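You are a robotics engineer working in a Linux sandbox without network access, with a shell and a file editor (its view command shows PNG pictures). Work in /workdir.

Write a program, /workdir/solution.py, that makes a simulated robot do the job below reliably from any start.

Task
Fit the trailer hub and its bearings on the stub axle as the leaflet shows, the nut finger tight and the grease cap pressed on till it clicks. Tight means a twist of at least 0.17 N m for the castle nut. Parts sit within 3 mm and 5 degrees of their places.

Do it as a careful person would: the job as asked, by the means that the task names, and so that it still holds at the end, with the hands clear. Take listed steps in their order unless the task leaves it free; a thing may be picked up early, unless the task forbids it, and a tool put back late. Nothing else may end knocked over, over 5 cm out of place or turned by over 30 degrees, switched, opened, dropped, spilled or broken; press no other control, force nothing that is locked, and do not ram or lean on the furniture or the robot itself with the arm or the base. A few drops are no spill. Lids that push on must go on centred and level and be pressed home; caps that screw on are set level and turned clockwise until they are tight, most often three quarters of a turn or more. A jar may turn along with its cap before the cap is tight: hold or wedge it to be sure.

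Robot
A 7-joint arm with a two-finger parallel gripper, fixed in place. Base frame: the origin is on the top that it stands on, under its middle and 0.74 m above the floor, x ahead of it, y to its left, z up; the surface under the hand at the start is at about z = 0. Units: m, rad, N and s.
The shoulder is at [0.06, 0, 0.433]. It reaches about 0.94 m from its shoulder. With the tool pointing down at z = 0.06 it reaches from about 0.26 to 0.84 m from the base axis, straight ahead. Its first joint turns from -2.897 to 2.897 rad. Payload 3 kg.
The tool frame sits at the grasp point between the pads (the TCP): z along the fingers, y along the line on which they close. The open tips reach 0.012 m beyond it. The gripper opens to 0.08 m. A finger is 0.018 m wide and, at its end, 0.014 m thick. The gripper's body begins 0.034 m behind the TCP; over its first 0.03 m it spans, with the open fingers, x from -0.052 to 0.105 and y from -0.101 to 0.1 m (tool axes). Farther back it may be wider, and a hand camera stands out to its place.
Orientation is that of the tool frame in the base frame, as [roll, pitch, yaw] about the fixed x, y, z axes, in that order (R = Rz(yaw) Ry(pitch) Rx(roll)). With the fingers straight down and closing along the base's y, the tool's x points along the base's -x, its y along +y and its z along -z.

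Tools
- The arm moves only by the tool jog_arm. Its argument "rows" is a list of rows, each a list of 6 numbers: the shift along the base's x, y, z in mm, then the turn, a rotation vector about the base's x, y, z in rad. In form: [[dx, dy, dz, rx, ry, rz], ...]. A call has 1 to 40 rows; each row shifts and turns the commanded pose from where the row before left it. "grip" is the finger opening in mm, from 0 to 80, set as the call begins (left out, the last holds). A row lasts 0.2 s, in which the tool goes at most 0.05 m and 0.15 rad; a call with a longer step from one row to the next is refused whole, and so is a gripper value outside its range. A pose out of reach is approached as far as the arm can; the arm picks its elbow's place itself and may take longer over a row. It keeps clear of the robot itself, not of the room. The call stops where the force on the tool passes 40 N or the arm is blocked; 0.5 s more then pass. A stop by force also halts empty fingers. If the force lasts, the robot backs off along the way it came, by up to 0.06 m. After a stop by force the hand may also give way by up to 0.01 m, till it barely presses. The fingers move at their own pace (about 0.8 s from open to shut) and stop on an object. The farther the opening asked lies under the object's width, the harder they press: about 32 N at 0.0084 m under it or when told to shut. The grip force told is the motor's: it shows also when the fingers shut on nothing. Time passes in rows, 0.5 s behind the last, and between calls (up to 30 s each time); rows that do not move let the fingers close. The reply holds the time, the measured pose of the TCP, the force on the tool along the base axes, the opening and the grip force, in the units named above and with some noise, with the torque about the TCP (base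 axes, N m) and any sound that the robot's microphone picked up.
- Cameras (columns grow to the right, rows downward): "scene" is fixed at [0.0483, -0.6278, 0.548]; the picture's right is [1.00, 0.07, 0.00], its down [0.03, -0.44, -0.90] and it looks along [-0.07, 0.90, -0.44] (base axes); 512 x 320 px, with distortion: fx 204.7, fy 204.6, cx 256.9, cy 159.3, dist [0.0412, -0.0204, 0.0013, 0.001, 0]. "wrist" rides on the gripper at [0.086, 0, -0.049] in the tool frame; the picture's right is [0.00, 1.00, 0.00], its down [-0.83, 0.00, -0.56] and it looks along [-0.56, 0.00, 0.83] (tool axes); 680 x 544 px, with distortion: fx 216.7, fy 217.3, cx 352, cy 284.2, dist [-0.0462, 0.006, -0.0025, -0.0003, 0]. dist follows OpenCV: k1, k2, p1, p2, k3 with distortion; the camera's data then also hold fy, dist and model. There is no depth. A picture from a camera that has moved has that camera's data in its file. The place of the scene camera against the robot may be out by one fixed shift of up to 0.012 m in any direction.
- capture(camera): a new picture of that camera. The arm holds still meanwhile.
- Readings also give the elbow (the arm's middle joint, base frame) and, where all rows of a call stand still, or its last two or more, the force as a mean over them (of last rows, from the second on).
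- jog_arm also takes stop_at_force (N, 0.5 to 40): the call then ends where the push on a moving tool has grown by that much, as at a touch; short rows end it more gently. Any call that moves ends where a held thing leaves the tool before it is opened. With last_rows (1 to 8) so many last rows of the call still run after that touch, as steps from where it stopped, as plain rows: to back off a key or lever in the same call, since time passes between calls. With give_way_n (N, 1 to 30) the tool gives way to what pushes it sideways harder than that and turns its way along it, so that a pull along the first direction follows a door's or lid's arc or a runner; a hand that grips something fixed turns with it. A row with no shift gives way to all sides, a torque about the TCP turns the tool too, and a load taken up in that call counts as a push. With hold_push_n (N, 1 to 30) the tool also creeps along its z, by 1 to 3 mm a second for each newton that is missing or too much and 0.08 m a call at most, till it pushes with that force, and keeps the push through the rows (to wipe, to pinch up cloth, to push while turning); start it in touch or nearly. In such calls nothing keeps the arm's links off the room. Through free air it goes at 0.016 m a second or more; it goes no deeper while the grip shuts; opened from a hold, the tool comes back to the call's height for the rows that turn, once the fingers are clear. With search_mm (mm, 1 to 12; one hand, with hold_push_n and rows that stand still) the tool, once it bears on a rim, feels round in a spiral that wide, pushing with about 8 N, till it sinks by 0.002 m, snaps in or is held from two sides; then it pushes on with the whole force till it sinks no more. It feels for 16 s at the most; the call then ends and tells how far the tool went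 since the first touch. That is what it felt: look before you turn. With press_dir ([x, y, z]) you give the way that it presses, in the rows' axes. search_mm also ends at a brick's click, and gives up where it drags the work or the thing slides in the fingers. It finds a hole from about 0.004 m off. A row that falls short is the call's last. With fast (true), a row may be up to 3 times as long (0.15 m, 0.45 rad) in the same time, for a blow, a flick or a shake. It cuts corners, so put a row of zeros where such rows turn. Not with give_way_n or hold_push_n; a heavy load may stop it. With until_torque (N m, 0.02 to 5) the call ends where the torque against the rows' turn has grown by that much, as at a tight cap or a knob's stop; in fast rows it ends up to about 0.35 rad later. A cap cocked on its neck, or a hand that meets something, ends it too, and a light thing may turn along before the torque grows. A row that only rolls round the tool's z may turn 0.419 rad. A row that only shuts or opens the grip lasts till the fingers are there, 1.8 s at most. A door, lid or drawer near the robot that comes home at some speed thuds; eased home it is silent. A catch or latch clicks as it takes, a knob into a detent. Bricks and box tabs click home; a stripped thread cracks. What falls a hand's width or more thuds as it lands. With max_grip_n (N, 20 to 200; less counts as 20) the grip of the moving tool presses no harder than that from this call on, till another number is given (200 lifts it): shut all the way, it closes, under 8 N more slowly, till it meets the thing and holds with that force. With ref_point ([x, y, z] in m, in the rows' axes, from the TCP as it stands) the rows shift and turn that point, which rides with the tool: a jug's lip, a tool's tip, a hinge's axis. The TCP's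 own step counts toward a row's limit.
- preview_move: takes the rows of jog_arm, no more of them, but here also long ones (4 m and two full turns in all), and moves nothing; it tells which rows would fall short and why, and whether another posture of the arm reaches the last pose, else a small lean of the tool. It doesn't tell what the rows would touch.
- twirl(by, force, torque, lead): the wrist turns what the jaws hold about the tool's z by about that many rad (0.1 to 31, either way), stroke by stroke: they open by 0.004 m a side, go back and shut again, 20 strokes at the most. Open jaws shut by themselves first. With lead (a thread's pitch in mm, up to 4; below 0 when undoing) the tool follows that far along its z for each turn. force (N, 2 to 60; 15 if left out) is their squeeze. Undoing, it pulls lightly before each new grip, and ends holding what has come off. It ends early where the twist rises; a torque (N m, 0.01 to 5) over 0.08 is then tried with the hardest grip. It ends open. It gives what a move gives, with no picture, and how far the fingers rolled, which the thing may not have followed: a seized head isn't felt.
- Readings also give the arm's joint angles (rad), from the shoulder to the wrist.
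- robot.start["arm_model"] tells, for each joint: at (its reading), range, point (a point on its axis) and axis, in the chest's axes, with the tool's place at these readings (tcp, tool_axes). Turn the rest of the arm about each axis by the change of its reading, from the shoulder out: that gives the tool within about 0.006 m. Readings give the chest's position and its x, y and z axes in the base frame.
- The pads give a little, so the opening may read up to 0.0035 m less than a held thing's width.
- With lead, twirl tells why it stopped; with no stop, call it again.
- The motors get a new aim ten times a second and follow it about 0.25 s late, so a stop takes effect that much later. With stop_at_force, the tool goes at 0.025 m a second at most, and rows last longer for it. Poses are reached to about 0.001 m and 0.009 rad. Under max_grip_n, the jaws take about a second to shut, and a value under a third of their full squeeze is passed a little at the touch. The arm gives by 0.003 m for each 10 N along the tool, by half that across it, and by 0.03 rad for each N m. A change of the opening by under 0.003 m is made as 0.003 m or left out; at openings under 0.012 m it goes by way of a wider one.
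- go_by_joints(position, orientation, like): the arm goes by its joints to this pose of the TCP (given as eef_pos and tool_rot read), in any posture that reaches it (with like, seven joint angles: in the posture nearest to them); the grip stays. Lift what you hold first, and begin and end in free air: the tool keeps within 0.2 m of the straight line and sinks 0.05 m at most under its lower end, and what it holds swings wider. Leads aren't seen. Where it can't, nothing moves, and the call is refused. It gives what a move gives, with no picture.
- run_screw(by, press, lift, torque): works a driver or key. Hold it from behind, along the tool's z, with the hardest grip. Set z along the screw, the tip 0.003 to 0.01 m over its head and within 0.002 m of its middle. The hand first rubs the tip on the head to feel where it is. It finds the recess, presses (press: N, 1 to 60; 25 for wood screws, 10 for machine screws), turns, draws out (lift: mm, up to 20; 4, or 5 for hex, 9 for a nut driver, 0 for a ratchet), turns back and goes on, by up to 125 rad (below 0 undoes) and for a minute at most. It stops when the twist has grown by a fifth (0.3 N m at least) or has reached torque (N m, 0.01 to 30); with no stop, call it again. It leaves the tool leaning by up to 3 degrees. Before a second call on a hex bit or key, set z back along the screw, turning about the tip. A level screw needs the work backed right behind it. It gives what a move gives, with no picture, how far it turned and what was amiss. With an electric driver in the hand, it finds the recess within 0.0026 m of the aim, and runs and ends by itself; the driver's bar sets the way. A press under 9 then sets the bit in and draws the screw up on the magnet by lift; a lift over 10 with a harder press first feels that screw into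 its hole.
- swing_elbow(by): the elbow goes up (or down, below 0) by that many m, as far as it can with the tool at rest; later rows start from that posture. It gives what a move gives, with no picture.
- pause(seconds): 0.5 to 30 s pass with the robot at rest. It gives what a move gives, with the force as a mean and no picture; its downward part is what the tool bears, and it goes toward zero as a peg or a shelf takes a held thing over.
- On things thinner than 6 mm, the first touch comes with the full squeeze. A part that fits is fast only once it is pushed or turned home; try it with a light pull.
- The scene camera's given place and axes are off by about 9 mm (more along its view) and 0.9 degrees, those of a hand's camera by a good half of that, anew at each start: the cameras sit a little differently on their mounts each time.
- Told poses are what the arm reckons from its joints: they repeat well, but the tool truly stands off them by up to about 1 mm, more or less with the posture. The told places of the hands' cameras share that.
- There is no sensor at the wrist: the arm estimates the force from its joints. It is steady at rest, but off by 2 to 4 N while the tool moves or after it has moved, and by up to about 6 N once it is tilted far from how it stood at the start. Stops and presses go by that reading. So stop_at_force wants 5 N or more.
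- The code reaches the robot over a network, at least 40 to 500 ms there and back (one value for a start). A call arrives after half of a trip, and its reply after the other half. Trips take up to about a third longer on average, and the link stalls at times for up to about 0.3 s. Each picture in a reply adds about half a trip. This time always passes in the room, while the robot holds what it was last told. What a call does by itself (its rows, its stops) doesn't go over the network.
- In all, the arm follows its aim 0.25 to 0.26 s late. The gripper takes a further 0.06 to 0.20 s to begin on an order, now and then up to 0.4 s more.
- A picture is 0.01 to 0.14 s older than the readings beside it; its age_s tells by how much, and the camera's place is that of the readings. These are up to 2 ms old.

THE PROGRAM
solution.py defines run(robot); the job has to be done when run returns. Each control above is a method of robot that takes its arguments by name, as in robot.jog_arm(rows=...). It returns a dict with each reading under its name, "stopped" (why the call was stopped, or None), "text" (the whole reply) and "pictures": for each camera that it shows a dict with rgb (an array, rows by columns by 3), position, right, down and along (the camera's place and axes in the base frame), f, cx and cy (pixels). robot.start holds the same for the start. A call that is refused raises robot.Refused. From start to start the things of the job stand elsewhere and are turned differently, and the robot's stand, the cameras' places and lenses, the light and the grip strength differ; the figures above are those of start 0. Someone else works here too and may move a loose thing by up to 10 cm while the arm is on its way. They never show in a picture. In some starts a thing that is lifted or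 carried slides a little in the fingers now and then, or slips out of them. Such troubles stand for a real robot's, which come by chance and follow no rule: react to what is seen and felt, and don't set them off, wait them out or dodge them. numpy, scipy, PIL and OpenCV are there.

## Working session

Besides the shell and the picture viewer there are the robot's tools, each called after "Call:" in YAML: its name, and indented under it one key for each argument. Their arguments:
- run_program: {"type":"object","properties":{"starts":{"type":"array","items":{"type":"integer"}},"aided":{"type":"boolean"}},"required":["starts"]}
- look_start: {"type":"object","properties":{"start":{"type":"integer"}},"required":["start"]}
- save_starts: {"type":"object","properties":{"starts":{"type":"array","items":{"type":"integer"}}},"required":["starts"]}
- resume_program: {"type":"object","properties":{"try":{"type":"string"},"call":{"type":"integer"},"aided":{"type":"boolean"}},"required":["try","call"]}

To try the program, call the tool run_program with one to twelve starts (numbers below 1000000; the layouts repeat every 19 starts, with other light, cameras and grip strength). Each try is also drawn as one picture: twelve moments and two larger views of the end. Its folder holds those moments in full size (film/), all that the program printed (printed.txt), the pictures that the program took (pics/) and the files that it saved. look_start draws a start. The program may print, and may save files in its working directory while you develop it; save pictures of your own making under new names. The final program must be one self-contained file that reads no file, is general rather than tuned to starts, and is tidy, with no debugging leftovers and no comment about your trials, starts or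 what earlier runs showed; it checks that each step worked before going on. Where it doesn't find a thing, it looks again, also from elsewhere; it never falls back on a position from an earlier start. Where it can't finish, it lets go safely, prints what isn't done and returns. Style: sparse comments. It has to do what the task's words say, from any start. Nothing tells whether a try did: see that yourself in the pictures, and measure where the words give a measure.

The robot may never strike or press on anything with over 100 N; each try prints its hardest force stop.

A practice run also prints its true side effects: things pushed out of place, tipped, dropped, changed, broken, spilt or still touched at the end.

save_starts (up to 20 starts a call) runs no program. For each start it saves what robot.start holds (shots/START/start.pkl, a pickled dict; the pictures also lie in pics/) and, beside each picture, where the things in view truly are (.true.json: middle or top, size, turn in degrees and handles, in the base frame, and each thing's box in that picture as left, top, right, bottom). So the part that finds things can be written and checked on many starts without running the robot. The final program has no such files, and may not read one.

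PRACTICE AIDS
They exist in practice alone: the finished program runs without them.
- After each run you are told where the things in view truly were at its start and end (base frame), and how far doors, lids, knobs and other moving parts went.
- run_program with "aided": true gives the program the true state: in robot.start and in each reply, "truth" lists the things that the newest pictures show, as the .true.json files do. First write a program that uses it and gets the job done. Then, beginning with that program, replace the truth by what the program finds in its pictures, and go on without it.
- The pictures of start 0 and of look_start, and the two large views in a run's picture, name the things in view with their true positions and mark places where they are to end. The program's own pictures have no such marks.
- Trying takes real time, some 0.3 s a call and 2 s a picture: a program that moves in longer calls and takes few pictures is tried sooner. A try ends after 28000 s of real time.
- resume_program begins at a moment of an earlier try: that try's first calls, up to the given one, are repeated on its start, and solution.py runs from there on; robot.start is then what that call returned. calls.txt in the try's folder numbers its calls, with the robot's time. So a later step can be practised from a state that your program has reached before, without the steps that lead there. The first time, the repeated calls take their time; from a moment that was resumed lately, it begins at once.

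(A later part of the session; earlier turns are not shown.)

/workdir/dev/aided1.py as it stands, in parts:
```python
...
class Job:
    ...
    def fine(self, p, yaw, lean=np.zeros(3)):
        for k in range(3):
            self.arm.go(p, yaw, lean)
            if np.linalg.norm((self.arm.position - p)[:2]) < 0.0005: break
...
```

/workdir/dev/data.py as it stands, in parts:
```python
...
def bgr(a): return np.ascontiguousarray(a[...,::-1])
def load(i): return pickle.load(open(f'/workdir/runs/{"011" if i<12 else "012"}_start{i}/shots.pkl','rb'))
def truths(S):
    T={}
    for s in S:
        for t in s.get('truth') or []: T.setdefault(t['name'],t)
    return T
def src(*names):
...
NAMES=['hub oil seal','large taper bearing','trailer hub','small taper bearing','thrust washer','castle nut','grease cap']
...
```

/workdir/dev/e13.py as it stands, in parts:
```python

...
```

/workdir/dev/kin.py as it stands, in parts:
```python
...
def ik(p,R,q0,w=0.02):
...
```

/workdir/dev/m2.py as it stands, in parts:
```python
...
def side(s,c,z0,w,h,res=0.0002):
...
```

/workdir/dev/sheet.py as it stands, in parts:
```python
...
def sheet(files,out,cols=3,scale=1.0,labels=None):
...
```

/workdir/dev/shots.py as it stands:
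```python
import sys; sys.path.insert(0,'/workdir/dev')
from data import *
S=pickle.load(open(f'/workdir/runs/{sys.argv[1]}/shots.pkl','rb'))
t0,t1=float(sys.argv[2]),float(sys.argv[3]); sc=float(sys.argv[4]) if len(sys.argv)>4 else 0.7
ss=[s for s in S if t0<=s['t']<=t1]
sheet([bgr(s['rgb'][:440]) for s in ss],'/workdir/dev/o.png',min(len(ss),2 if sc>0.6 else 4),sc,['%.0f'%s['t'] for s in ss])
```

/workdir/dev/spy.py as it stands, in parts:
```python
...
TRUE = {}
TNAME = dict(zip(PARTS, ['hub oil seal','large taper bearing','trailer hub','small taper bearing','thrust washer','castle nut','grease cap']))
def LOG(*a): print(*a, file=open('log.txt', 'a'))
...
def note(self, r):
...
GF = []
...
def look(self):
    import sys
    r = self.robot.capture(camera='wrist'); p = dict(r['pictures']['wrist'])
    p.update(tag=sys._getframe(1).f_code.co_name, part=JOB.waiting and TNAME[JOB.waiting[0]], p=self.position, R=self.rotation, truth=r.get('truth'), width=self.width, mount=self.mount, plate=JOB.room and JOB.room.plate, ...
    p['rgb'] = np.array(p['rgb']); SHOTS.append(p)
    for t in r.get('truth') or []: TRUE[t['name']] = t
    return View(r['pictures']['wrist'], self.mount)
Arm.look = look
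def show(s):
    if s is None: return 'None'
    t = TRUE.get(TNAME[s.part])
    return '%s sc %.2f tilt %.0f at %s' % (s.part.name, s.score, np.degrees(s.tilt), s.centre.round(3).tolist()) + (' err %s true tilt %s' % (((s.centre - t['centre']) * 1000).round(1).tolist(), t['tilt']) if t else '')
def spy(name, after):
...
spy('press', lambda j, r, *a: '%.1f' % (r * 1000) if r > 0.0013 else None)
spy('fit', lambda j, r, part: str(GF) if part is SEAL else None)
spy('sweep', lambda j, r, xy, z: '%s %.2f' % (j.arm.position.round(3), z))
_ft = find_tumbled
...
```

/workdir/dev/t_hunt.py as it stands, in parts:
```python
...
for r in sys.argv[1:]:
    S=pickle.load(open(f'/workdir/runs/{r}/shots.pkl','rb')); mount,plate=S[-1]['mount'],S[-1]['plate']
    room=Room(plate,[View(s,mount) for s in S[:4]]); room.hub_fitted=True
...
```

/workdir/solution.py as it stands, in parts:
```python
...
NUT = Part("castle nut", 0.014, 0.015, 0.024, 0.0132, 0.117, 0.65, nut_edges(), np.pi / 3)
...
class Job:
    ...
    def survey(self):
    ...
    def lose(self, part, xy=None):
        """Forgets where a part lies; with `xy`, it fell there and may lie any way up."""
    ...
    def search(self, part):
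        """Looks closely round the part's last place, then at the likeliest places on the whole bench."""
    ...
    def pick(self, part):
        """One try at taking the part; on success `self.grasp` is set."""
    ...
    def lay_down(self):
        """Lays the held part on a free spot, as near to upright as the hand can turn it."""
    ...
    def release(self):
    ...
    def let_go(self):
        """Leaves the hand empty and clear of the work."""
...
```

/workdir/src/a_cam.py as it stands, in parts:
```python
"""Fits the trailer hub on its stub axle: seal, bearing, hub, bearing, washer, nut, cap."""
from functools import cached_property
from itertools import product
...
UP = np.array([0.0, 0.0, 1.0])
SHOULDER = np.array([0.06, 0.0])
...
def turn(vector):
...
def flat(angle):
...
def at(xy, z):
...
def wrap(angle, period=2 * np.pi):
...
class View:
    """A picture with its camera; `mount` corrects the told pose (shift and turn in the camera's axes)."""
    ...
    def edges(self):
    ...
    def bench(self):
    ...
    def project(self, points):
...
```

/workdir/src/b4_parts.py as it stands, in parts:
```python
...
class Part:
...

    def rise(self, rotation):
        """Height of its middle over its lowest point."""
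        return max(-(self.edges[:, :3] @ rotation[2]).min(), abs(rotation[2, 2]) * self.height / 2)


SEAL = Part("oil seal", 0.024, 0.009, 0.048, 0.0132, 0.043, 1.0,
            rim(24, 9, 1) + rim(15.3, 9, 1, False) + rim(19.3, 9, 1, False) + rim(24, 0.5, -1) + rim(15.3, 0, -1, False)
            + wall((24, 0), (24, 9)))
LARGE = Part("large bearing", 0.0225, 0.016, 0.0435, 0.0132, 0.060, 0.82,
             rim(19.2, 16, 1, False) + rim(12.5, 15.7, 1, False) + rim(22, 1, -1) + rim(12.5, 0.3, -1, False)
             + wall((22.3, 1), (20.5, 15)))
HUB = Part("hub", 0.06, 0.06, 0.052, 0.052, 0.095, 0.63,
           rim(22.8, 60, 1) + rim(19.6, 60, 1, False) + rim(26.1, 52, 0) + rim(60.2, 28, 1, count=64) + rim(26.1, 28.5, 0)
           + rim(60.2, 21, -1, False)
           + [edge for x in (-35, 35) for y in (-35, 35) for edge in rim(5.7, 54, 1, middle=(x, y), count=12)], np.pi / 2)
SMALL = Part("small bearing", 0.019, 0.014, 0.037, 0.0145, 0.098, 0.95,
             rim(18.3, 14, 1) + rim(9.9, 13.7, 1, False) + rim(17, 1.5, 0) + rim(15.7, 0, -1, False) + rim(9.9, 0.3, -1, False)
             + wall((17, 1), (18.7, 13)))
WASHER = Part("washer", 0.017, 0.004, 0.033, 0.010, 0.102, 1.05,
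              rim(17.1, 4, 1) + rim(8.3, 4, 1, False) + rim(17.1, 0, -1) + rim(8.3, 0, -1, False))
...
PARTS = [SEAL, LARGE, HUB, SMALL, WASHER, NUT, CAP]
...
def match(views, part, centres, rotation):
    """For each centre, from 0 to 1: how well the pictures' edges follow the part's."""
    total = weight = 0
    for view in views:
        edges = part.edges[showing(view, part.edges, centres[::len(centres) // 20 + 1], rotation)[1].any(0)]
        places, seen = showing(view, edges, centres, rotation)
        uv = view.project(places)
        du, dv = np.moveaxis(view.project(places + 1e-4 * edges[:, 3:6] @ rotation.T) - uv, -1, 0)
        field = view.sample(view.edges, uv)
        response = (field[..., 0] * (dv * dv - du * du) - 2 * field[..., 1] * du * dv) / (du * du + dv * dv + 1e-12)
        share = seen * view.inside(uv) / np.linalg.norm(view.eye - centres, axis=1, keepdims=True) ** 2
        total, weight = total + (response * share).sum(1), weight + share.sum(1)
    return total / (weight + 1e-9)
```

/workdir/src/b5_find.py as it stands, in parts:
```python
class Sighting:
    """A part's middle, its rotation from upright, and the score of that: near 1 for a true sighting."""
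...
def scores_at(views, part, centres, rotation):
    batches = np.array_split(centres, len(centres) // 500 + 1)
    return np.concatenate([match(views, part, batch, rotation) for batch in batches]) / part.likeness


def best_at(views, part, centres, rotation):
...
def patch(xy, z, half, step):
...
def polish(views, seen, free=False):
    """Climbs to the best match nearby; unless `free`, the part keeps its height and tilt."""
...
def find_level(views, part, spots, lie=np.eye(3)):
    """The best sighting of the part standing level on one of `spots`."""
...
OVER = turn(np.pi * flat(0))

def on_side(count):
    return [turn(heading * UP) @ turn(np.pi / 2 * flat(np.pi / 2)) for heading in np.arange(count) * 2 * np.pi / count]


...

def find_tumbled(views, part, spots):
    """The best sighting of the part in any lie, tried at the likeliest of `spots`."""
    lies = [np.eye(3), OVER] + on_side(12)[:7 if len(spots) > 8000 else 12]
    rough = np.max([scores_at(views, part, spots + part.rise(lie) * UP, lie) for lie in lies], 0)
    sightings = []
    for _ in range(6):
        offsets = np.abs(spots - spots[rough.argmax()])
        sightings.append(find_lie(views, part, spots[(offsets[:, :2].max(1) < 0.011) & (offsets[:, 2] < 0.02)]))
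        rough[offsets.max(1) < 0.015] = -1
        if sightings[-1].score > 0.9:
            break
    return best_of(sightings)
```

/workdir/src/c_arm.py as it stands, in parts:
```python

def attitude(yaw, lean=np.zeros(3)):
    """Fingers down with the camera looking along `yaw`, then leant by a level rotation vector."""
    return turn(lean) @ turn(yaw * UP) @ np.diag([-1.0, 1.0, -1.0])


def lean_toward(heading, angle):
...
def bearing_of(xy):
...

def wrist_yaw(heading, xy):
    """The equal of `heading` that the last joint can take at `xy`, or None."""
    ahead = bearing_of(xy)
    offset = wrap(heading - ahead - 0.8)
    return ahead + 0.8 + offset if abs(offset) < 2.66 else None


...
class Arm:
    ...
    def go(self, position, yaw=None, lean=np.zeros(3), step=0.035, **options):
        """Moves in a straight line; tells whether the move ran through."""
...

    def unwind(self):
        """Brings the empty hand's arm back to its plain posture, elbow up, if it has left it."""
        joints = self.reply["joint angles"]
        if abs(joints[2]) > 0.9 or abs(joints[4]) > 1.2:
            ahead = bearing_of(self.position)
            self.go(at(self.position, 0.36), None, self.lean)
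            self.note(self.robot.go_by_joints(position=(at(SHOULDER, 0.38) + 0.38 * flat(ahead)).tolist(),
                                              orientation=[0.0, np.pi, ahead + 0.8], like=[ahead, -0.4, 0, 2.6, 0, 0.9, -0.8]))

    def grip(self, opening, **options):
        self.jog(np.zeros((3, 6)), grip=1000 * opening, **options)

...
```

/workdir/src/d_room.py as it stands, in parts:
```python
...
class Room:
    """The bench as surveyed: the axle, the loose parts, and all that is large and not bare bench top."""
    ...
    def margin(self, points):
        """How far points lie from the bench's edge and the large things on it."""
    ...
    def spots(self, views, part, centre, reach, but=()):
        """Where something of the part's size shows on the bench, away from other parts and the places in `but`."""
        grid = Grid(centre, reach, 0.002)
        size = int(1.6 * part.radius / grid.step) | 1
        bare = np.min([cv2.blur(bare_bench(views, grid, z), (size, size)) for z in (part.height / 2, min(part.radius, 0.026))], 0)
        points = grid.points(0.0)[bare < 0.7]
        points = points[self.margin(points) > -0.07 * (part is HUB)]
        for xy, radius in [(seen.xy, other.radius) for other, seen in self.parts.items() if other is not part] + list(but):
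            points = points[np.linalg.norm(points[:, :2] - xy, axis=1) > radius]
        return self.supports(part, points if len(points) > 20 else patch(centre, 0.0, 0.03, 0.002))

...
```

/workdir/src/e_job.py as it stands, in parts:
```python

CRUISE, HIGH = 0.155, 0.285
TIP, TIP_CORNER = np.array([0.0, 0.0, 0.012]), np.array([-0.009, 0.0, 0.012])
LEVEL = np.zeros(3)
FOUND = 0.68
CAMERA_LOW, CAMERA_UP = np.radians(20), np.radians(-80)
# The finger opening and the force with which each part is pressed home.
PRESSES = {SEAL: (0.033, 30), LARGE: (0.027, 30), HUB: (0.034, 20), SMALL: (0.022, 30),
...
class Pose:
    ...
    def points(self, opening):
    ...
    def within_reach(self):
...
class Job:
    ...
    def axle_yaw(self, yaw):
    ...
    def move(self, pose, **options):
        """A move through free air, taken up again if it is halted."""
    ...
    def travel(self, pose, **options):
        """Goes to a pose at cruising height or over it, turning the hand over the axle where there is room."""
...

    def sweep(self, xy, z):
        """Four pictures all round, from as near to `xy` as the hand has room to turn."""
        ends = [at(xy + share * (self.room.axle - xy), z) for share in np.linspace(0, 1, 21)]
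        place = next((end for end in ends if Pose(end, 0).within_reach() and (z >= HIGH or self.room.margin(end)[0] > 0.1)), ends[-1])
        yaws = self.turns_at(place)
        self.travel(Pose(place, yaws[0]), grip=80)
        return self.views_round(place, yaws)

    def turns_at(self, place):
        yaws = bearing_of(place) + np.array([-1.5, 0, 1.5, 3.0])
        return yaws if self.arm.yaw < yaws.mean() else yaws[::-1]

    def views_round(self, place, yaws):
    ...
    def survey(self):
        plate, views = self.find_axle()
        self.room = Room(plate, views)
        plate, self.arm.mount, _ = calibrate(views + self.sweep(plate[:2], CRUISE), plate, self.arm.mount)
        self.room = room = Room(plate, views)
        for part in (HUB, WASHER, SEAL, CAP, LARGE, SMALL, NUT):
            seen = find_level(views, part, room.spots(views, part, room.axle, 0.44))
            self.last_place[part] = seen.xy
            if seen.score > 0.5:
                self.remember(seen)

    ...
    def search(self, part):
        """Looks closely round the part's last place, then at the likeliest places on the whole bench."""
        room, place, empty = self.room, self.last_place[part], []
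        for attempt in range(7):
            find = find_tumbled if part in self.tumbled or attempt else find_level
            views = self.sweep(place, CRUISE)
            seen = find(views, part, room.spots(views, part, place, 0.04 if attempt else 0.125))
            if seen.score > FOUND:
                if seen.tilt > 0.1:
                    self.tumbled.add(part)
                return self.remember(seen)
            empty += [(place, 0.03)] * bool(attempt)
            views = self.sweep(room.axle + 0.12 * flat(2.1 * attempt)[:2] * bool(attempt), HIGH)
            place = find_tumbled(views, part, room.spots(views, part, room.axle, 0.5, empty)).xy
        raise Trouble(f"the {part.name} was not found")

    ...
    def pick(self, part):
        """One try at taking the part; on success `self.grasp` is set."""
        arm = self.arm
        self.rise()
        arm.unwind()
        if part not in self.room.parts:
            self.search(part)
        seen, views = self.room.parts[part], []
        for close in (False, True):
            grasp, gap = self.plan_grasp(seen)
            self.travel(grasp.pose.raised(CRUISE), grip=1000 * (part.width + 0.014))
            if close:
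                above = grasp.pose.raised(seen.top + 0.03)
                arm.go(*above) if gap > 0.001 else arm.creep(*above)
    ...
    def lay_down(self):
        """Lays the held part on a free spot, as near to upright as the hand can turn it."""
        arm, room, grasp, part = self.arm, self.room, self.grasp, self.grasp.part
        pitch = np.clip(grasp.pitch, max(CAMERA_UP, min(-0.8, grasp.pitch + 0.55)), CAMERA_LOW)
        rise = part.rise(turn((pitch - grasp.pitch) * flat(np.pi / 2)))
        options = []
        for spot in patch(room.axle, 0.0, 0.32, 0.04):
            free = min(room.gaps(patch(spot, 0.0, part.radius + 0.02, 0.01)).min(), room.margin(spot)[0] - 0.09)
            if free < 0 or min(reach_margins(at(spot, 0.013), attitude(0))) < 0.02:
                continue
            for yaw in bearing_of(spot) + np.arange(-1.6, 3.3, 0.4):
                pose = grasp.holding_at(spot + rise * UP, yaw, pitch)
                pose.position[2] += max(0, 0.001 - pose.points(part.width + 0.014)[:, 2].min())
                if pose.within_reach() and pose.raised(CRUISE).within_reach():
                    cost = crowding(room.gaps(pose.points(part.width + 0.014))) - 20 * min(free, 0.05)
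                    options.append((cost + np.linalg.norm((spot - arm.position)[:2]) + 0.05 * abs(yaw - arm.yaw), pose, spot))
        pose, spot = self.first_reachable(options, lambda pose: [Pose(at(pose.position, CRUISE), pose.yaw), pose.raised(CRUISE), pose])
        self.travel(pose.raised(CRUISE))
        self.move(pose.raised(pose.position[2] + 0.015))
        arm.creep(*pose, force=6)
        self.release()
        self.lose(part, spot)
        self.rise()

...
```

```bash
cd /workdir; for s in 55 57; do echo == $s; grep -v "^    [a-z]" runs/027_start$s/log.txt | grep -v "^  File\|^     \|sweep\|confirm [a-z]\|   tumbled" | awk '!(/plan_grasp/ && p) {print} {p=/plan_grasp/}' | sed 's/bearing //; s/stopped in row.*the held/held/' | cut -c1-130; done
```

```text
== 55
28 survey [0.5191 0.1869 0.787 ] [-2.8 -2.4 -2.6  2.9  0.3  3.7] 
== goal large -1.0
28 plan_grasp gap 0.030 yaw -1.58 pitch -2.79 lean 0.35
69 pick large width 0.0432 force 19.1 offset [ 1.  -0.1  7.2]
88 lay_down [ 0.439 -0.053] lean 1.40
102 search large sc 1.23 tilt 180 at [0.427, -0.088, 0.008] err [-0.6, -0.6, 0.0] true tilt 180
== goal large 1.0
102 plan_grasp gap 0.030 yaw 2.85 pitch -2.79 lean 0.35
126 pick large width 0.0439 force 19.0 offset [0.1 0.1 7. ]
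151 lay_down [ 0.399 -0.093] lean 1.40
168 search large sc 1.07 tilt 180 at [0.379, -0.052, 0.008] err [-0.6, -0.1, 0.0] true tilt 180
168 plan_grasp gap 0.038 yaw 2.78 pitch -2.79 lean 0.35
191 pick large width 0.0446 force 19.3 offset [1.  0.4 7.4]
217 lay_down [ 0.399 -0.093] lean 1.40
234 search large sc 1.13 tilt 180 at [0.363, -0.042, 0.008] err [-0.4, -0.4, 0.0] true tilt 180
234 plan_grasp gap 0.035 yaw 2.58 pitch -2.79 lean 0.35
258 pick large width 0.0439 force 19.5 offset [ 0.7 -0.4  7.3]
284 lay_down [ 0.359 -0.093] lean 1.40
303 search large sc 1.13 tilt 180 at [0.338, -0.032, 0.008] err [-0.9, -0.1, 0.0] true tilt 180
303 plan_grasp gap 0.028 yaw 1.69 pitch -2.79 lean 0.35
328 pick large width 0.0439 force 19.5 offset [ 1.  -0.2  7.3]
351 lay_down [ 0.359 -0.093] lean 1.40
== goal small -1.0
351 plan_grasp gap 0.018 yaw 0.10 pitch -2.79 lean 0.35
375 pick small width 0.0367 force 18.6 offset [ 1.1 -0.1  9.5]
396 lay_down [ 0.439 -0.053] lean 1.39
410 search small sc 0.89 tilt 0 at [0.453, -0.009, 0.005] err [-112.4, -45.6, -1.7] true tilt 0
410 plan_grasp gap 0.030 yaw 2.67 pitch -2.79 lean 0.34
436 pick small width 0.0364 force 18.8 offset [0.9 0.6 9.6]
462 lay_down [ 0.439 -0.053] lean 1.40
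476 search small sc 0.89 tilt 5 at [0.447, 0.002, 0.006] err [-117.9, -34.6, -1.4] true tilt 0
476 plan_grasp gap 0.031 yaw 3.17 pitch -2.79 lean 0.35
   creep pick False [0.6 0.7 1.7] 0.0175 [0.2, 0.1, 0.4]
504 pick small width 0.0371 force 19.2 offset [ 1.1  1.  12.3]
530 lay_down [ 0.439 -0.053] lean 1.40
544 search small sc 0.90 tilt 3 at [0.448, -0.007, 0.006] err [-117.4, -43.9, -1.2] true tilt 0
544 plan_grasp gap 0.031 yaw 1.60 pitch -2.79 lean 0.35
570 pick small width 0.0367 force 19.2 offset [ 1.5  0.6 10.7]
594 lay_down [ 0.439 -0.053] lean 1.40
== goal small 1.0
608 search small sc 0.90 tilt 0 at [0.429, -0.024, 0.007] err [-135.6, -60.6, 0.0] true tilt 0
== goal castle nut -1.0
608 plan_grasp gap 0.038 yaw 2.06 pitch -2.79 lean 0.35
635 pick castle nut width 0.0238 force 20.1 offset [1.2 0.4 8. ]
656 lay_down [0.479 0.387] lean 1.40
671 search castle nut sc 1.25 tilt 180 at [0.501, 0.399, 0.008] err [58.6, -44.9, -0.5] true tilt 0
== goal castle nut 1.0
671 plan_grasp gap 0.051 yaw -1.46 pitch -2.79 lean 0.35
691 pick castle nut width 0.0238 force 19.0 offset [ 1.5 -0.1  8.5]
711 lay_down [0.359 0.307] lean 1.40
730 search castle nut sc 1.24 tilt 180 at [0.336, 0.283, 0.008] err [-106.1, -161.1, -0.5] true tilt 0
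730 plan_grasp gap 0.032 yaw 3.21 pitch -2.79 lean 0.35
754 pick castle nut width 0.0238 force 19.9 offset [ 1.3 -0.2  8.7]
776 lay_down [0.359 0.267] lean 1.40
795 search castle nut sc 1.27 tilt 180 at [0.342, 0.219, 0.008] err [-99.6, -224.9, -0.5] true tilt 0
795 plan_grasp gap 0.022 yaw 3.44 pitch -2.79 lean 0.35
817 pick castle nut width 0.0234 force 19.6 offset [0.8 0.7 7.8]
839 lay_down [0.319 0.267] lean 1.39
859 search castle nut sc 1.29 tilt 180 at [0.296, 0.239, 0.008] err [-146.1, -205.1, -0.5] true tilt 0
859 plan_grasp gap 0.026 yaw 3.31 pitch -2.79 lean 0.35
881 pick castle nut width 0.027 force 19.8 offset [1.7 0.5 8. ]
904 lay_down [0.279 0.227] lean 1.40
== goal grease cap -1.0
904 plan_grasp gap 0.013 yaw 1.38 pitch -2.79 lean 0.35
929 pick grease cap width 0.0504 force 19.5 offset [-0.1 -0.2  6.7]
948 lay_down [0.359 0.307] lean 1.40
967 search grease cap sc 0.86 tilt 92 at [0.349, 0.295, 0.026] err [-288.9, 185.6, 7.7] true tilt 0
967 plan_grasp gap 0.046 yaw 0.01 pitch -1.40 lean 0.13
1001 pick grease cap width 0.05 force 19.0 offset [-0.3  0.4  6.3]
1015 lay_down [0.359 0.307] lean 0.85
1034 search grease cap sc 0.96 tilt 180 at [0.376, 0.325, 0.018] err [-262.1, 216.4, 0.0] true tilt 0
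== goal grease cap 1.0
1034 plan_grasp gap 0.038 yaw 3.04 pitch -2.79 lean 0.35
1055 pick grease cap width 0.0522 force 19.9 offset [-0.4 -0.3  7.3]
1077 lay_down [0.359 0.307] lean 1.39
1097 search grease cap sc 0.93 tilt 0 at [0.317, 0.263, 0.018] err [-321.4, 153.6, 0.0] true tilt 0
== 57
29 survey [0.4487 0.1167 0.7873] [ -1.5   1.   -2.6  -2.  -14.2   1.8] 
== goal large -1.0
29 plan_grasp gap 0.049 yaw -1.71 pitch -2.79 lean 0.35
73 pick large width 0.0424 force 14.8 offset [0.7 0.5 7.2]
  ! 74.9 held thing left the tool; the commanded pose is now the measured one [0.539 0.378 0.066] 0.0211
92 search large sc 1.04 tilt 0 at [0.543, 0.37, 0.008] err [-0.0, 0.4, 0.0] true tilt 0
92 plan_grasp gap 0.031 yaw 3.19 pitch -2.79 lean 0.35
113 pick large width 0.0432 force 17.2 offset [1.  0.2 6.7]
133 lay_down [0.569 0.437] lean 1.40
148 search large sc 1.30 tilt 180 at [0.536, 0.421, 0.008] err [-0.1, 0.4, 0.0] true tilt 180
== goal large 1.0
148 plan_grasp gap 0.063 yaw -1.60 pitch -2.79 lean 0.35
170 pick large width 0.0442 force 18.1 offset [0.5 0.4 8.1]
197 lay_down [0.569 0.437] lean 1.40
212 search large sc 1.34 tilt 180 at [0.622, 0.458, 0.008] err [-0.1, 0.7, 0.0] true tilt 180
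212 plan_grasp gap 0.093 yaw -1.56 pitch -2.79 lean 0.35
234 pick large width 0.0444 force 17.4 offset [0.6 0.  6.8]
262 lay_down [0.609 0.437] lean 1.40
276 search large sc 1.31 tilt 180 at [0.66, 0.458, 0.008] err [-0.1, 0.7, 0.0] true tilt 180
276 plan_grasp gap 0.072 yaw -1.35 pitch -2.79 lean 0.35
302 pick large width 0.0442 force 17.5 offset [ 0.3 -0.4  7.2]
330 lay_down [0.609 0.437] lean 1.40
345 search large sc 1.30 tilt 180 at [0.659, 0.463, 0.008] err [-1.3, 6.2, 0.0] true tilt 180
345 plan_grasp gap 0.071 yaw -1.36 pitch -2.79 lean 0.35
368 pick large width 0.0444 force 16.8 offset [ 0.2 -0.2  7.6]
396 lay_down [0.609 0.437] lean 1.40
== goal small -1.0
403 plan_grasp gap 0.028 yaw -1.00 pitch -2.79 lean 0.35
426 pick small width 0.0371 force 17.6 offset [-0.3  0.2  8.8]
453 lay_down [0.569 0.397] lean 1.40
468 search small sc 1.03 tilt 0 at [0.602, 0.406, 0.007] err [-0.6, -0.1, 0.0] true tilt 0
468 plan_grasp gap 0.066 yaw -1.52 pitch -2.79 lean 0.35
490 pick small width 0.037 force 17.7 offset [-0.2 -0.3  8.8]
517 lay_down [0.609 0.437] lean 1.40
532 search small sc 0.69 tilt 14 at [0.631, 0.436, 0.015] err [-2.1, -1.1, -1.0] true tilt 45
532 plan_grasp gap 0.022 yaw 2.33 pitch -2.62 lean 0.30
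550 confirm None
550 pick FAILED small bearing
  short 618.0 [0.749 0.3   0.154] [ 2.86 -1.65 -1.64  1.15 -1.62  1.48 -2.54]
  short 618.9 [0.749 0.301 0.155] [ 2.86 -1.72 -1.55  1.15 -1.72  1.53 -2.54]
  short 620.4 [0.75  0.301 0.155] [ 2.86 -1.72 -1.55  1.16 -1.72  1.52 -2.29]
  short 622.0 [0.751 0.301 0.154] [ 2.86 -1.72 -1.55  1.15 -1.72  1.52 -1.86]
  short 624.0 [0.751 0.302 0.155] [ 2.86 -1.72 -1.55  1.16 -1.72  1.52 -1.22]
  short 675.8 [0.6   0.38  0.156] [ 2.86 -1.23 -2.01  1.66 -1.23  1.12  2.08]
  short 676.7 [0.612 0.398 0.155] [ 2.86 -1.44 -1.84  1.55 -1.42  1.3   2.07]
  short 678.3 [0.618 0.41  0.156] [ 2.86 -1.72 -1.59  1.51 -1.71  1.54  1.63]
  short 679.4 [0.618 0.409 0.156] [ 2.86 -1.72 -1.59  1.51 -1.7   1.53  1.55]
  short 680.6 [0.618 0.409 0.157] [ 2.86 -1.71 -1.6   1.51 -1.7   1.53  1.42]
681 search small sc 1.10 tilt 17 at [0.633, 0.435, 0.012] err [-0.1, -1.8, -3.9] true tilt 45
  short 684.0 [0.619 0.408 0.316] [ 2.86 -1.38 -1.55  1.5  -1.37  1.6   1.42]
688 plan_grasp gap 0.016 yaw 1.98 pitch -2.62 lean 0.23
697 confirm None
697 pick FAILED small bearing
== goal small 1.0
  short 764.1 [0.749 0.3   0.154] [ 2.86 -1.72 -1.55  1.15 -1.72  1.53 -2.54]
  short 764.9 [0.749 0.3   0.155] [ 2.86 -1.72 -1.55  1.16 -1.72  1.53 -2.54]
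  short 766.2 [0.75  0.3   0.155] [ 2.86 -1.72 -1.54  1.16 -1.72  1.53 -2.35]
  short 767.8 [0.75  0.302 0.155] [ 2.86 -1.72 -1.55  1.15 -1.72  1.52 -1.98]
  short 769.6 [0.751 0.302 0.155] [ 2.86 -1.72 -1.55  1.16 -1.72  1.52 -1.4 ]
770 search small sc 0.85 tilt 92 at [0.951, 0.4, 0.02] err [317.7, -36.8, 3.9] true tilt 45
  short 777.2 [0.751 0.3   0.311] [ 2.86 -1.4  -1.59  1.15 -1.41  1.61 -1.41]
Traceback (most recent call last):
<run_path>.Trouble: no pose within the arm's reach
```

```bash
cd /workdir
cat dev/kin.py; cat > dev/crops.py <<'EOF'
import sys; sys.path.insert(0,'/workdir/dev')
from data import *
globals().update(src())
def crops(run,items,half=40,zoom=2.5):
    S=pickle.load(open(f'/workdir/runs/{run}/shots.pkl','rb')); ims=[];lab=[]
    for t0,t1,p in items:
        for s in [s for s in S if t0<=s['t']<=t1]:
            u,v=View(s,s['mount']).project(np.array([p],float))[0]
            ims.append(cv2.resize(cv2.getRectSubPix(bgr(s['rgb']),(2*half,2*half),(float(u),float(v))),None,fx=zoom,fy=zoom,interpolation=cv2.INTER_CUBIC)); lab.append('%.0f'%s['t'])
    sheet(ims,'/workdir/dev/o.png',6,1,lab)
if __name__=='__main__': crops(sys.argv[1],eval(sys.argv[2]))
EOF
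python dev/crops.py 027_start55 "[(657,690,(.501,.399,.008)),(712,750,(.336,.283,.008)),(777,815,(.342,.219,.008)),(840,880,(.296,.239,.008))]"
```

```text
import pickle, numpy as np, glob
from scipy.spatial.transform import Rotation as Rot
from scipy.optimize import least_squares
s=pickle.load(open('/workdir/shots/0/start.pkl','rb')); m=s['arm_model']
AT=np.array(m['at']);PT=np.array(m['point'])+s['chest position'];AX=np.array(m['axis']);RNG=np.array(m['range'])
TCP=np.array(m['tcp'])+s['chest position'];TA=np.array(m['tool_axes']).T
def fk(q):
    p,R=TCP.copy(),TA.copy()
    for j in range(6,-1,-1):
        T=Rot.from_rotvec(AX[j]*(q[j]-AT[j])).as_matrix(); p=PT[j]+T@(p-PT[j]); R=T@R
    return p,R
def ik(p,R,q0,w=0.02):
    def f(q):
        a,B=fk(q); return np.r_[(a-p)*10,Rot.from_matrix(B@R.T).as_rotvec(),w*q[2],w*0.3*q[4]]
    r=least_squares(f,np.clip(q0,RNG[:,0]+.01,RNG[:,1]-.01),bounds=(RNG[:,0],RNG[:,1])); return r.x,np.linalg.norm(r.fun[:6])
```

View /workdir/dev/o.png

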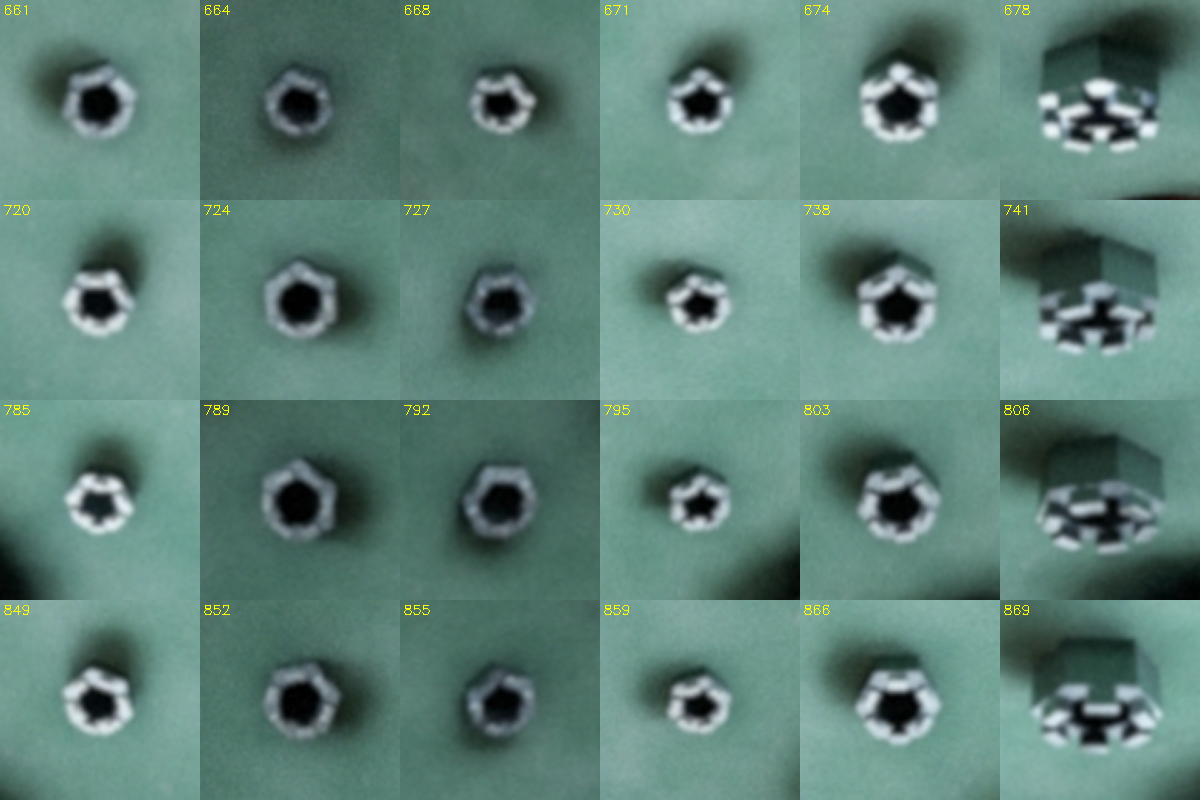

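```bash
cd /workdir && cat > dev/t_q2.py <<'EOF'
import sys; sys.path.insert(0,'/workdir/dev')
from kin import *
from data import src
globals().update(src())
print(RNG.round(2).tolist())
for lean in (0,-0.35,-1.1):
  print('lean',lean)
  for z in (0.015,0.155,0.22,0.285,0.35):
    print(z,[ (r,round(float(ik(np.array([0.06+r,0,z]),attitude(0,lean_toward(0,lean)),np.array([0,.3,0,2.4,0,.5,0]))[0][1]),2)) for r in (0.3,0.35,0.4,0.45,0.5,0.55,0.6)])
EOF
python dev/t_q2.py; python - <<'EOF'
import sys; sys.path.insert(0,'/workdir/dev')
from data import *
S=pickle.load(open('/workdir/runs/027_start57/shots.pkl','rb'))
print([(s['t'],s['p'].round(2).tolist()) for s in S if 515<s['t']<625][::2])
EOF
awk '$2>548 && $2<620' runs/027_start57/calls.txt | tr '\n' ';'
```

```text
[[-2.86, 2.86], [-1.73, 1.73], [-2.86, 2.86], [0.1, 3.04], [-2.86, 2.86], [-0.58, 3.12], [-3.65, 2.08]]
lean 0
0.015 [(0.3, 0.74), (0.35, 0.73), (0.4, 0.73), (0.45, 0.76), (0.5, 0.8), (0.55, 0.86), (0.6, 0.93)]
0.155 [(0.3, 0.08), (0.35, 0.16), (0.4, 0.23), (0.45, 0.31), (0.5, 0.4), (0.55, 0.49), (0.6, 0.59)]
0.22 [(0.3, -0.24), (0.35, -0.11), (0.4, 0.01), (0.45, 0.12), (0.5, 0.23), (0.55, 0.34), (0.6, 0.45)]
0.285 [(0.3, -0.52), (0.35, -0.34), (0.4, -0.18), (0.45, -0.05), (0.5, 0.08), (0.55, 0.21), (0.6, 0.33)]
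0.35 [(0.3, -0.71), (0.35, -0.5), (0.4, -0.33), (0.45, -0.18), (0.5, -0.04), (0.55, 0.1), (0.6, 0.24)]
lean -0.35
0.015 [(0.3, 0.66), (0.35, 0.69), (0.4, 0.73), (0.45, 0.78), (0.5, 0.85), (0.55, 0.94), (0.6, 1.04)]
0.155 [(0.3, 0.13), (0.35, 0.22), (0.4, 0.31), (0.45, 0.4), (0.5, 0.5), (0.55, 0.61), (0.6, 0.73)]
0.22 [(0.3, -0.11), (0.35, 0.02), (0.4, 0.13), (0.45, 0.25), (0.5, 0.36), (0.55, 0.48), (0.6, 0.61)]
0.285 [(0.3, -0.3), (0.35, -0.15), (0.4, -0.01), (0.45, 0.12), (0.5, 0.24), (0.55, 0.38), (0.6, 0.52)]
0.35 [(0.3, -0.44), (0.35, -0.28), (0.4, -0.13), (0.45, 0.01), (0.5, 0.15), (0.55, 0.29), (0.6, 0.45)]
lean -1.1
0.015 [(0.3, 0.94), (0.35, 1.0), (0.4, 1.08), (0.45, 1.2), (0.5, 1.36), (0.55, 1.65), (0.6, 1.62)]
0.155 [(0.3, 0.55), (0.35, 0.64), (0.4, 0.74), (0.45, 0.85), (0.5, 1.0), (0.55, 1.23), (0.6, 1.44)]
0.22 [(0.3, 0.38), (0.35, 0.49), (0.4, 0.6), (0.45, 0.72), (0.5, 0.87), (0.55, 1.09), (0.6, 1.35)]
0.285 [(0.3, 0.23), (0.35, 0.35), (0.4, 0.48), (0.45, 0.61), (0.5, 0.77), (0.55, 0.99), (0.6, 1.26)]
0.35 [(0.3, 0.11), (0.35, 0.24), (0.4, 0.38), (0.45, 0.52), (0.5, 0.69), (0.55, 0.93), (0.6, 1.17)]
[(521.5, [0.61, 0.44, 0.16]), (528.4, [0.61, 0.44, 0.16]), (550.5, [0.63, 0.44, 0.16]), (563.3, [0.63, 0.44, 0.15]), (570.1, [0.63, 0.44, 0.15]), (586.4, [0.45, 0.12, 0.28]), (593.3, [0.45, 0.12, 0.28]), (620.4, [0.75, 0.3, 0.15]), (624.0, [0.75, 0.3, 0.16])]
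250 550.5 s jog_arm;251 550.7 s capture;252 553.8 s jog_arm;253 555.7 s jog_arm;254 558.8 s jog_arm;255 559.8 s jog_arm;256 560.0 s capture;257 563.3 s jog_arm;258 563.4 s capture;259 566.7 s jog_arm;260 566.9 s capture;261 570.1 s jog_arm;262 570.3 s capture;263 576.4 s jog_arm;264 579.5 s jog_arm;265 580.9 s jog_arm;266 581.9 s jog_arm;267 582.9 s jog_arm;268 583.1 s capture;269 586.4 s jog_arm;270 586.5 s capture;271 589.8 s jog_arm;272 590.0 s capture;273 593.3 s jog_arm;274 593.4 s capture;275 614.8 s jog_arm;276 618.0 s jog_arm;277 618.9 s jog_arm;278 619.0 s capture;
```

```bash
cd /workdir && python - <<'EOF'
p='/workdir/src/b4_parts.py'
s=open(p).read()
s=s.replace('''    """For each centre, from 0 to 1: how well the pictures' edges follow the part's."""''','''    """For each centre: how well the pictures' edges follow the part's, from 0 to 1, and how much edge that rests on."""''')
s=s.replace("    return total / (weight + 1e-9)","    return total / (weight + 1e-9), weight")
s=s.replace('''    def rise(self, rotation):''','''    def on_its_side(self):
        """Its tilt when it lies on its side."""
        return np.pi / 2 + {LARGE: 0.12, SMALL: -0.12}.get(self, 0.0)

    def rise(self, rotation):''')
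open(p,'w').write(s)
p='/workdir/src/b5_find.py'
s=open(p).read()
s=s.replace("match(views, part, batch, rotation) for","match(views, part, batch, rotation)[0] for")
old=s[s.index("def on_side(count)"):s.index("def find_tumbled")]
new='''def tipped(angle, count):
    return [turn(heading * UP) @ turn(angle * flat(np.pi / 2)) for heading in np.arange(count) * 2 * np.pi / count]


def evidence(views, seen):
    """Unlike the score, this does not favour a lie for showing few edges."""
    mean, amount = match(views, seen.part, seen.centre[None], seen.rotation)
    return ((mean - 0.35 * seen.part.likeness) * amount)[0]


def find_lie(views, part, spots):
    """The best sighting of the part near one place, in any lie: upright unless another fits clearly better."""
    level, inverted = find_level(views, part, spots), find_level(views, part, spots, OVER)
    if evidence(views, inverted) > 1.05 * evidence(views, level):
        level = inverted
    lies = tipped(part.on_its_side(), 24) + [lie for angle in (0.35, 0.8, np.pi - 0.8, np.pi - 0.35) for lie in tipped(angle, 12)]
    starts = sorted((best_at(views, part, spots + part.rise(lie) * UP, lie) for lie in lies), key=lambda start: -evidence(views, start))
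    other = max((polish(views, start, free=True) for start in [level] + starts[:4]), key=lambda seen: evidence(views, seen))
    differs = other.rotation[:, 2] @ level.rotation[:, 2] < np.cos(0.12) or np.linalg.norm(other.centre - level.centre) > 0.003
    seen = other if differs and evidence(views, other) > 1.15 * evidence(views, level) else level
    if part in (SEAL, WASHER) and seen.tilt > np.pi / 2:
        return Sighting(part, seen.centre, seen.rotation @ OVER, seen.score)
    return seen


'''
s=s.replace(old,new).replace("on_side(12)[:7","tipped(part.on_its_side(), 12)[:7")
open(p,'w').write(s)

p='/workdir/src/d_room.py'
s=open(p).read()
s=s.replace("        points = points[self.margin(points) > -0.07 * (part is HUB)]\n","        points = points[(self.margin(points) > -0.07 * (part is HUB)) & (np.linalg.norm(points[:, :2] - SHOULDER, axis=1) < 0.88)]\n")
open(p,'w').write(s)

p='/workdir/src/c_arm.py'
s=open(p).read()
old=s[s.index("    def unwind(self)"):s.index("    def grip(self")]
new='''    def unwind(self, bearing):
        """Brings the arm back to its plain posture, elbow up, if it has left it."""
        joints = self.reply["joint angles"]
        if abs(joints[2]) > 1.0 or abs(joints[4]) > 1.3:
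            self.go(at(self.position, 0.36), None, self.lean)
            with suppress(self.robot.Refused):
                self.note(self.robot.go_by_joints(position=at(lookout(bearing), 0.36).tolist(), orientation=[0.0, np.pi, wrap(bearing + 0.8)],
                                                  like=[bearing, 0.2, 0, 1.8, 0, 0.6, -0.8]))
                self.go(lookout(bearing))

'''
s=s.replace(old,new)
s=s.replace('''def wrist_yaw(heading, xy):''','''def lookout(bearing):
    """A place above all that stands on the bench, far enough out for the shoulder not to pass through its singularity."""
    return at(SHOULDER, HIGH) + 0.56 * flat(bearing)


def wrist_yaw(heading, xy):''')
s=s.replace("\n\ndef attitude(yaw","\n\nCRUISE, HIGH = 0.155, 0.285\n\n\ndef attitude(yaw",1)
open(p,'w').write(s)
p='/workdir/src/a_cam.py'
s=open(p).read()
s=s.replace("from functools","from contextlib import suppress\nfrom functools")
open(p,'w').write(s)

p='/workdir/src/e_job.py'
s=open(p).read()
s=s.replace("CRUISE, HIGH = 0.155, 0.285\n","")
old=s[s.index("    def sweep(self"):s.index("    def turns_at")]
new='''    def sweep(self, xy):
        """Four close pictures all round, from as near to `xy` as the hand has room to turn."""
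        ends = [at(xy + share * (self.room.axle - xy), CRUISE) for share in np.linspace(0, 1, 21)]
        place = next((end for end in ends if Pose(end, 0).within_reach() and self.room.margin(end)[0] > 0.1), ends[-1])
        yaws = self.turns_at(place)
        self.travel(Pose(place, yaws[0]), grip=80)
        return self.views_round(place, yaws)

    def overview(self, aside):
        """Four pictures of the whole bench."""
        place = lookout(bearing_of(self.room.axle) + aside)
        yaws = self.turns_at(place)
        self.travel(Pose(at(self.room.axle, CRUISE), self.axle_yaw(yaws[0])))
        self.move(Pose(lookout(bearing_of(self.room.axle)), self.arm.yaw))
        views = self.views_round(place, yaws)
        self.move(Pose(lookout(bearing_of(self.room.axle)), self.axle_yaw(self.arm.yaw)))
        return views

'''
s=s.replace(old,new)
s=s.replace("self.sweep(plate[:2], CRUISE)","self.sweep(plate[:2])").replace("self.sweep(place, CRUISE)","self.sweep(place)")
s=s.replace("views = self.sweep(room.axle + 0.12 * flat(2.1 * attempt)[:2] * bool(attempt), HIGH)","views = self.overview((0, 0.4, -0.4)[attempt % 3])")
s=s.replace("        arm.unwind()\n","        arm.unwind(bearing_of(self.room.axle))\n")
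s=s.replace("        pitch = np.clip(grasp.pitch, max(CAMERA_UP, min(-0.8, grasp.pitch + 0.55)), CAMERA_LOW)\n",
"""        left = part.on_its_side() if grasp.pitch < -2 else 0.55
        pitch = np.clip(grasp.pitch, max(CAMERA_UP, min(-0.8, grasp.pitch + left)), CAMERA_LOW)
""")
open(p,'w').write(s)
p='/workdir/dev/spy.py'
s=open(p).read()
s=s.replace("spy('sweep', lambda j, r, xy, z: '%s %.2f' % (j.arm.position.round(3), z))","spy('sweep', lambda j, r, xy: '%s %s' % (j.arm.position.round(3), np.round(j.arm.reply['joint angles'], 1)))\nspy('overview', lambda j, r, a: str(np.round(j.arm.reply['joint angles'], 1)))\n_un = Arm.unwind\ndef un(self, b):\n    q = self.reply['joint angles']; _un(self, b)\n    if q != self.reply['joint angles']: LOG('  unwound', np.round(q, 1), np.round(self.reply['joint angles'], 1))\nArm.unwind = un")
s=s.replace("    for t in r.get('truth') or []: TRUE[t['name']] = t\n","    for t in r.get('truth') or []: TRUE[t['name']] = t\n    if not r.get('truth') and self.robot.start.get('truth'): TRUE.clear()\n")
s=s.replace("spy('fit', lambda j, r, part: str(GF) if part is SEAL else None)\n","spy('fit', lambda j, r, part: 'min seal force %.1f' % min(GF[:-1]) if part is SEAL else None)\n")
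open(p,'w').write(s)
EOF
cat > dev/t_lie.py <<'EOF'
import sys,time; sys.path.insert(0,'/workdir/dev')
from data import *
globals().update(src())
P=dict(zip(NAMES,PARTS))
for r in sys.argv[1:]:
    S=pickle.load(open(f'/workdir/runs/{r}/shots.pkl','rb')); mount,plate=S[-1]['mount'],S[-1]['plate']
    room=Room(plate,[View(s,mount) for s in S[:4]])
    R=[s for s in S[8:] if s['tag']=='views_round']
    for k in range(0,len(R),4):
        ss=R[k:k+4]; V=[View(s,mount) for s in ss]; part=P[ss[0]['part']]; t=truths(ss).get(ss[0]['part']); t0=time.time()
        if ss[0]['p'][2]>0.2: continue
        s=find_tumbled(V,part,room.spots(V,part,t['centre'] if t else ss[0]['p'],0.03 if t else 0.08))
        sp=patch(s.xy,0,0.006,0.002); a,b=find_level(V,part,sp),find_level(V,part,sp,OVER); e=evidence(V,s)
        print(r[4:],ss[0]['t'],part.name[:5],'%.2f tilt %.0f'%(s.score,np.degrees(s.tilt)),t and (((s.centre-t['centre'])*1000).round(0).tolist(),t['tilt']),'up %.2f inv %.2f'%(evidence(V,a)/e,evidence(V,b)/e),'%.0fs'%(time.time()-t0))
EOF
python dev/t_lie.py 027_start55 027_start57 026_start53
```

```text
start55 92.2 large 1.23 tilt 180 ([-1.0, -1.0, 0.0], 180) up 0.46 inv 1.00 1s
start55 158.4 large 1.07 tilt 180 ([-1.0, 0.0, 0.0], 180) up 0.48 inv 1.00 1s
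start55 224.3 large 1.13 tilt 180 ([-1.0, -1.0, 0.0], 180) up 0.48 inv 1.00 1s
start55 293.1 large 1.13 tilt 180 ([-1.0, 0.0, 0.0], 180) up 0.55 inv 1.00 1s
start55 400.2 small 0.89 tilt 2 None up 0.97 inv 0.52 7s
start55 466.6 small 0.85 tilt 0 None up 1.00 inv 0.57 7s
start55 534.5 small 0.90 tilt 4 None up 0.94 inv 0.54 3s
start55 598.1 small 0.90 tilt 0 None up 1.00 inv 0.52 6s
start55 660.9 castl 1.25 tilt 180 None up 0.81 inv 1.00 2s
start55 720.1 castl 1.24 tilt 180 None up 0.79 inv 1.00 2s
start55 785.4 castl 1.27 tilt 180 None up 0.84 inv 1.00 2s
start55 848.6 castl 1.29 tilt 180 None up 0.82 inv 1.00 2s
start55 956.9 greas 0.86 tilt 92 None up -0.03 inv -0.04 6s
start55 1023.7 greas 0.96 tilt 180 None up 0.69 inv 1.00 2s
start55 1086.6 greas 0.96 tilt 180 None up 0.71 inv 1.00 2s
start57 82.0 large 1.04 tilt 0 ([0.0, 1.0, 0.0], 0) up 1.00 inv 0.59 1s
start57 137.3 large 1.30 tilt 180 ([-0.0, 0.0, 0.0], 180) up 0.49 inv 1.00 1s
start57 201.2 large 1.34 tilt 180 ([0.0, 1.0, 0.0], 180) up 0.51 inv 1.00 1s
start57 266.2 large 1.31 tilt 180 ([0.0, 1.0, 0.0], 180) up 0.50 inv 1.00 1s
start57 334.4 large 1.31 tilt 180 None up 0.51 inv 1.00 1s
start57 457.4 small 1.03 tilt 0 ([-1.0, 0.0, 0.0], 0) up 1.00 inv 0.50 1s
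start57 521.5 small 0.87 tilt 46 ([1.0, 0.0, -0.0], 45) up 0.10 inv 0.08 7s
start57 559.8 small 0.54 tilt 14 ([29.0, 9.0, -10.0], 45) up 0.67 inv 0.66 7s
start57 618.9 small 0.67 tilt 8 ([31.0, 11.0, -3.0], 45) up 0.66 inv 0.70 7s
start57 676.7 small 1.10 tilt 20 ([0.0, -2.0, -3.0], 45) up 0.71 inv 0.33 2s
start57 706.5 small 0.84 tilt 47 ([1.0, 0.0, 0.0], 45) up 0.16 inv 0.07 7s
start57 764.9 small 0.68 tilt 7 ([32.0, 11.0, -3.0], 45) up 0.64 inv 0.67 7s
start53 80.7 oil s 1.02 tilt 0 ([-1.0, 0.0, -1.0], 0) up 1.00 inv 0.74 3s
start53 358.8 small 1.05 tilt 0 ([-1.0, 0.0, 0.0], 0) up 1.00 inv 0.41 2s
start53 400.4 small 1.02 tilt 0 ([-1.0, 0.0, 0.0], 0) up 1.00 inv 0.40 2s
```

```bash
cd /workdir && cat > dev/e13.py <<'EOF'

_fl = find_lie
def find_lie(views, part, spots):
    seen = _fl(views, part, spots); t = TRUE.get(TNAME[part])
    if part is NUT and t and t['tilt'] < 10 and seen.tilt > 2.8: return find_level(views, part, spots)
    return seen
def main(job):
    job.survey()
    for part in [NUT, LARGE]:
        job.waiting = [part]
        for goal in (OVER, np.eye(3)):
            LOG('== goal', part.name, goal[2, 2])
            def plan(seen, f=Job.plan_grasp, goal=goal):
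                return f(job, Sighting(part, seen.centre, seen.rotation @ goal, seen.score))
            job.plan_grasp = plan
            for k in range(5):
                if part not in job.room.parts: job.search(part)
                if (job.room.parts[part].rotation @ goal)[2, 2] > 0.95 or k == 4: break
                job.pick(part)
                if job.grasp is None: continue
                try: job.lay_down()
                except Dropped: job.release(); job.lose(part, job.arm.position)
    job.let_go()
EOF
cat src/*.py dev/spy.py dev/e13.py > solution.py
cat > dev/lg.sh <<'EOF'
#!/bin/sh
for d in "$@"; do echo == $d; grep -v "^    [a-z]" /workdir/runs/$d/log.txt | grep -v "^  File\|^     \|sweep\|confirm [a-z]\|   tumbled" | awk '!(/plan_grasp/ && p) {print} {p=/plan_grasp/}' | sed 's/bearing //; s/stopped in row.*the held/held/; s/; the commanded pose is now the measured one//' | cut -c1-130; done
EOF
chmod +x dev/lg.sh
```

```text
(no output)
```

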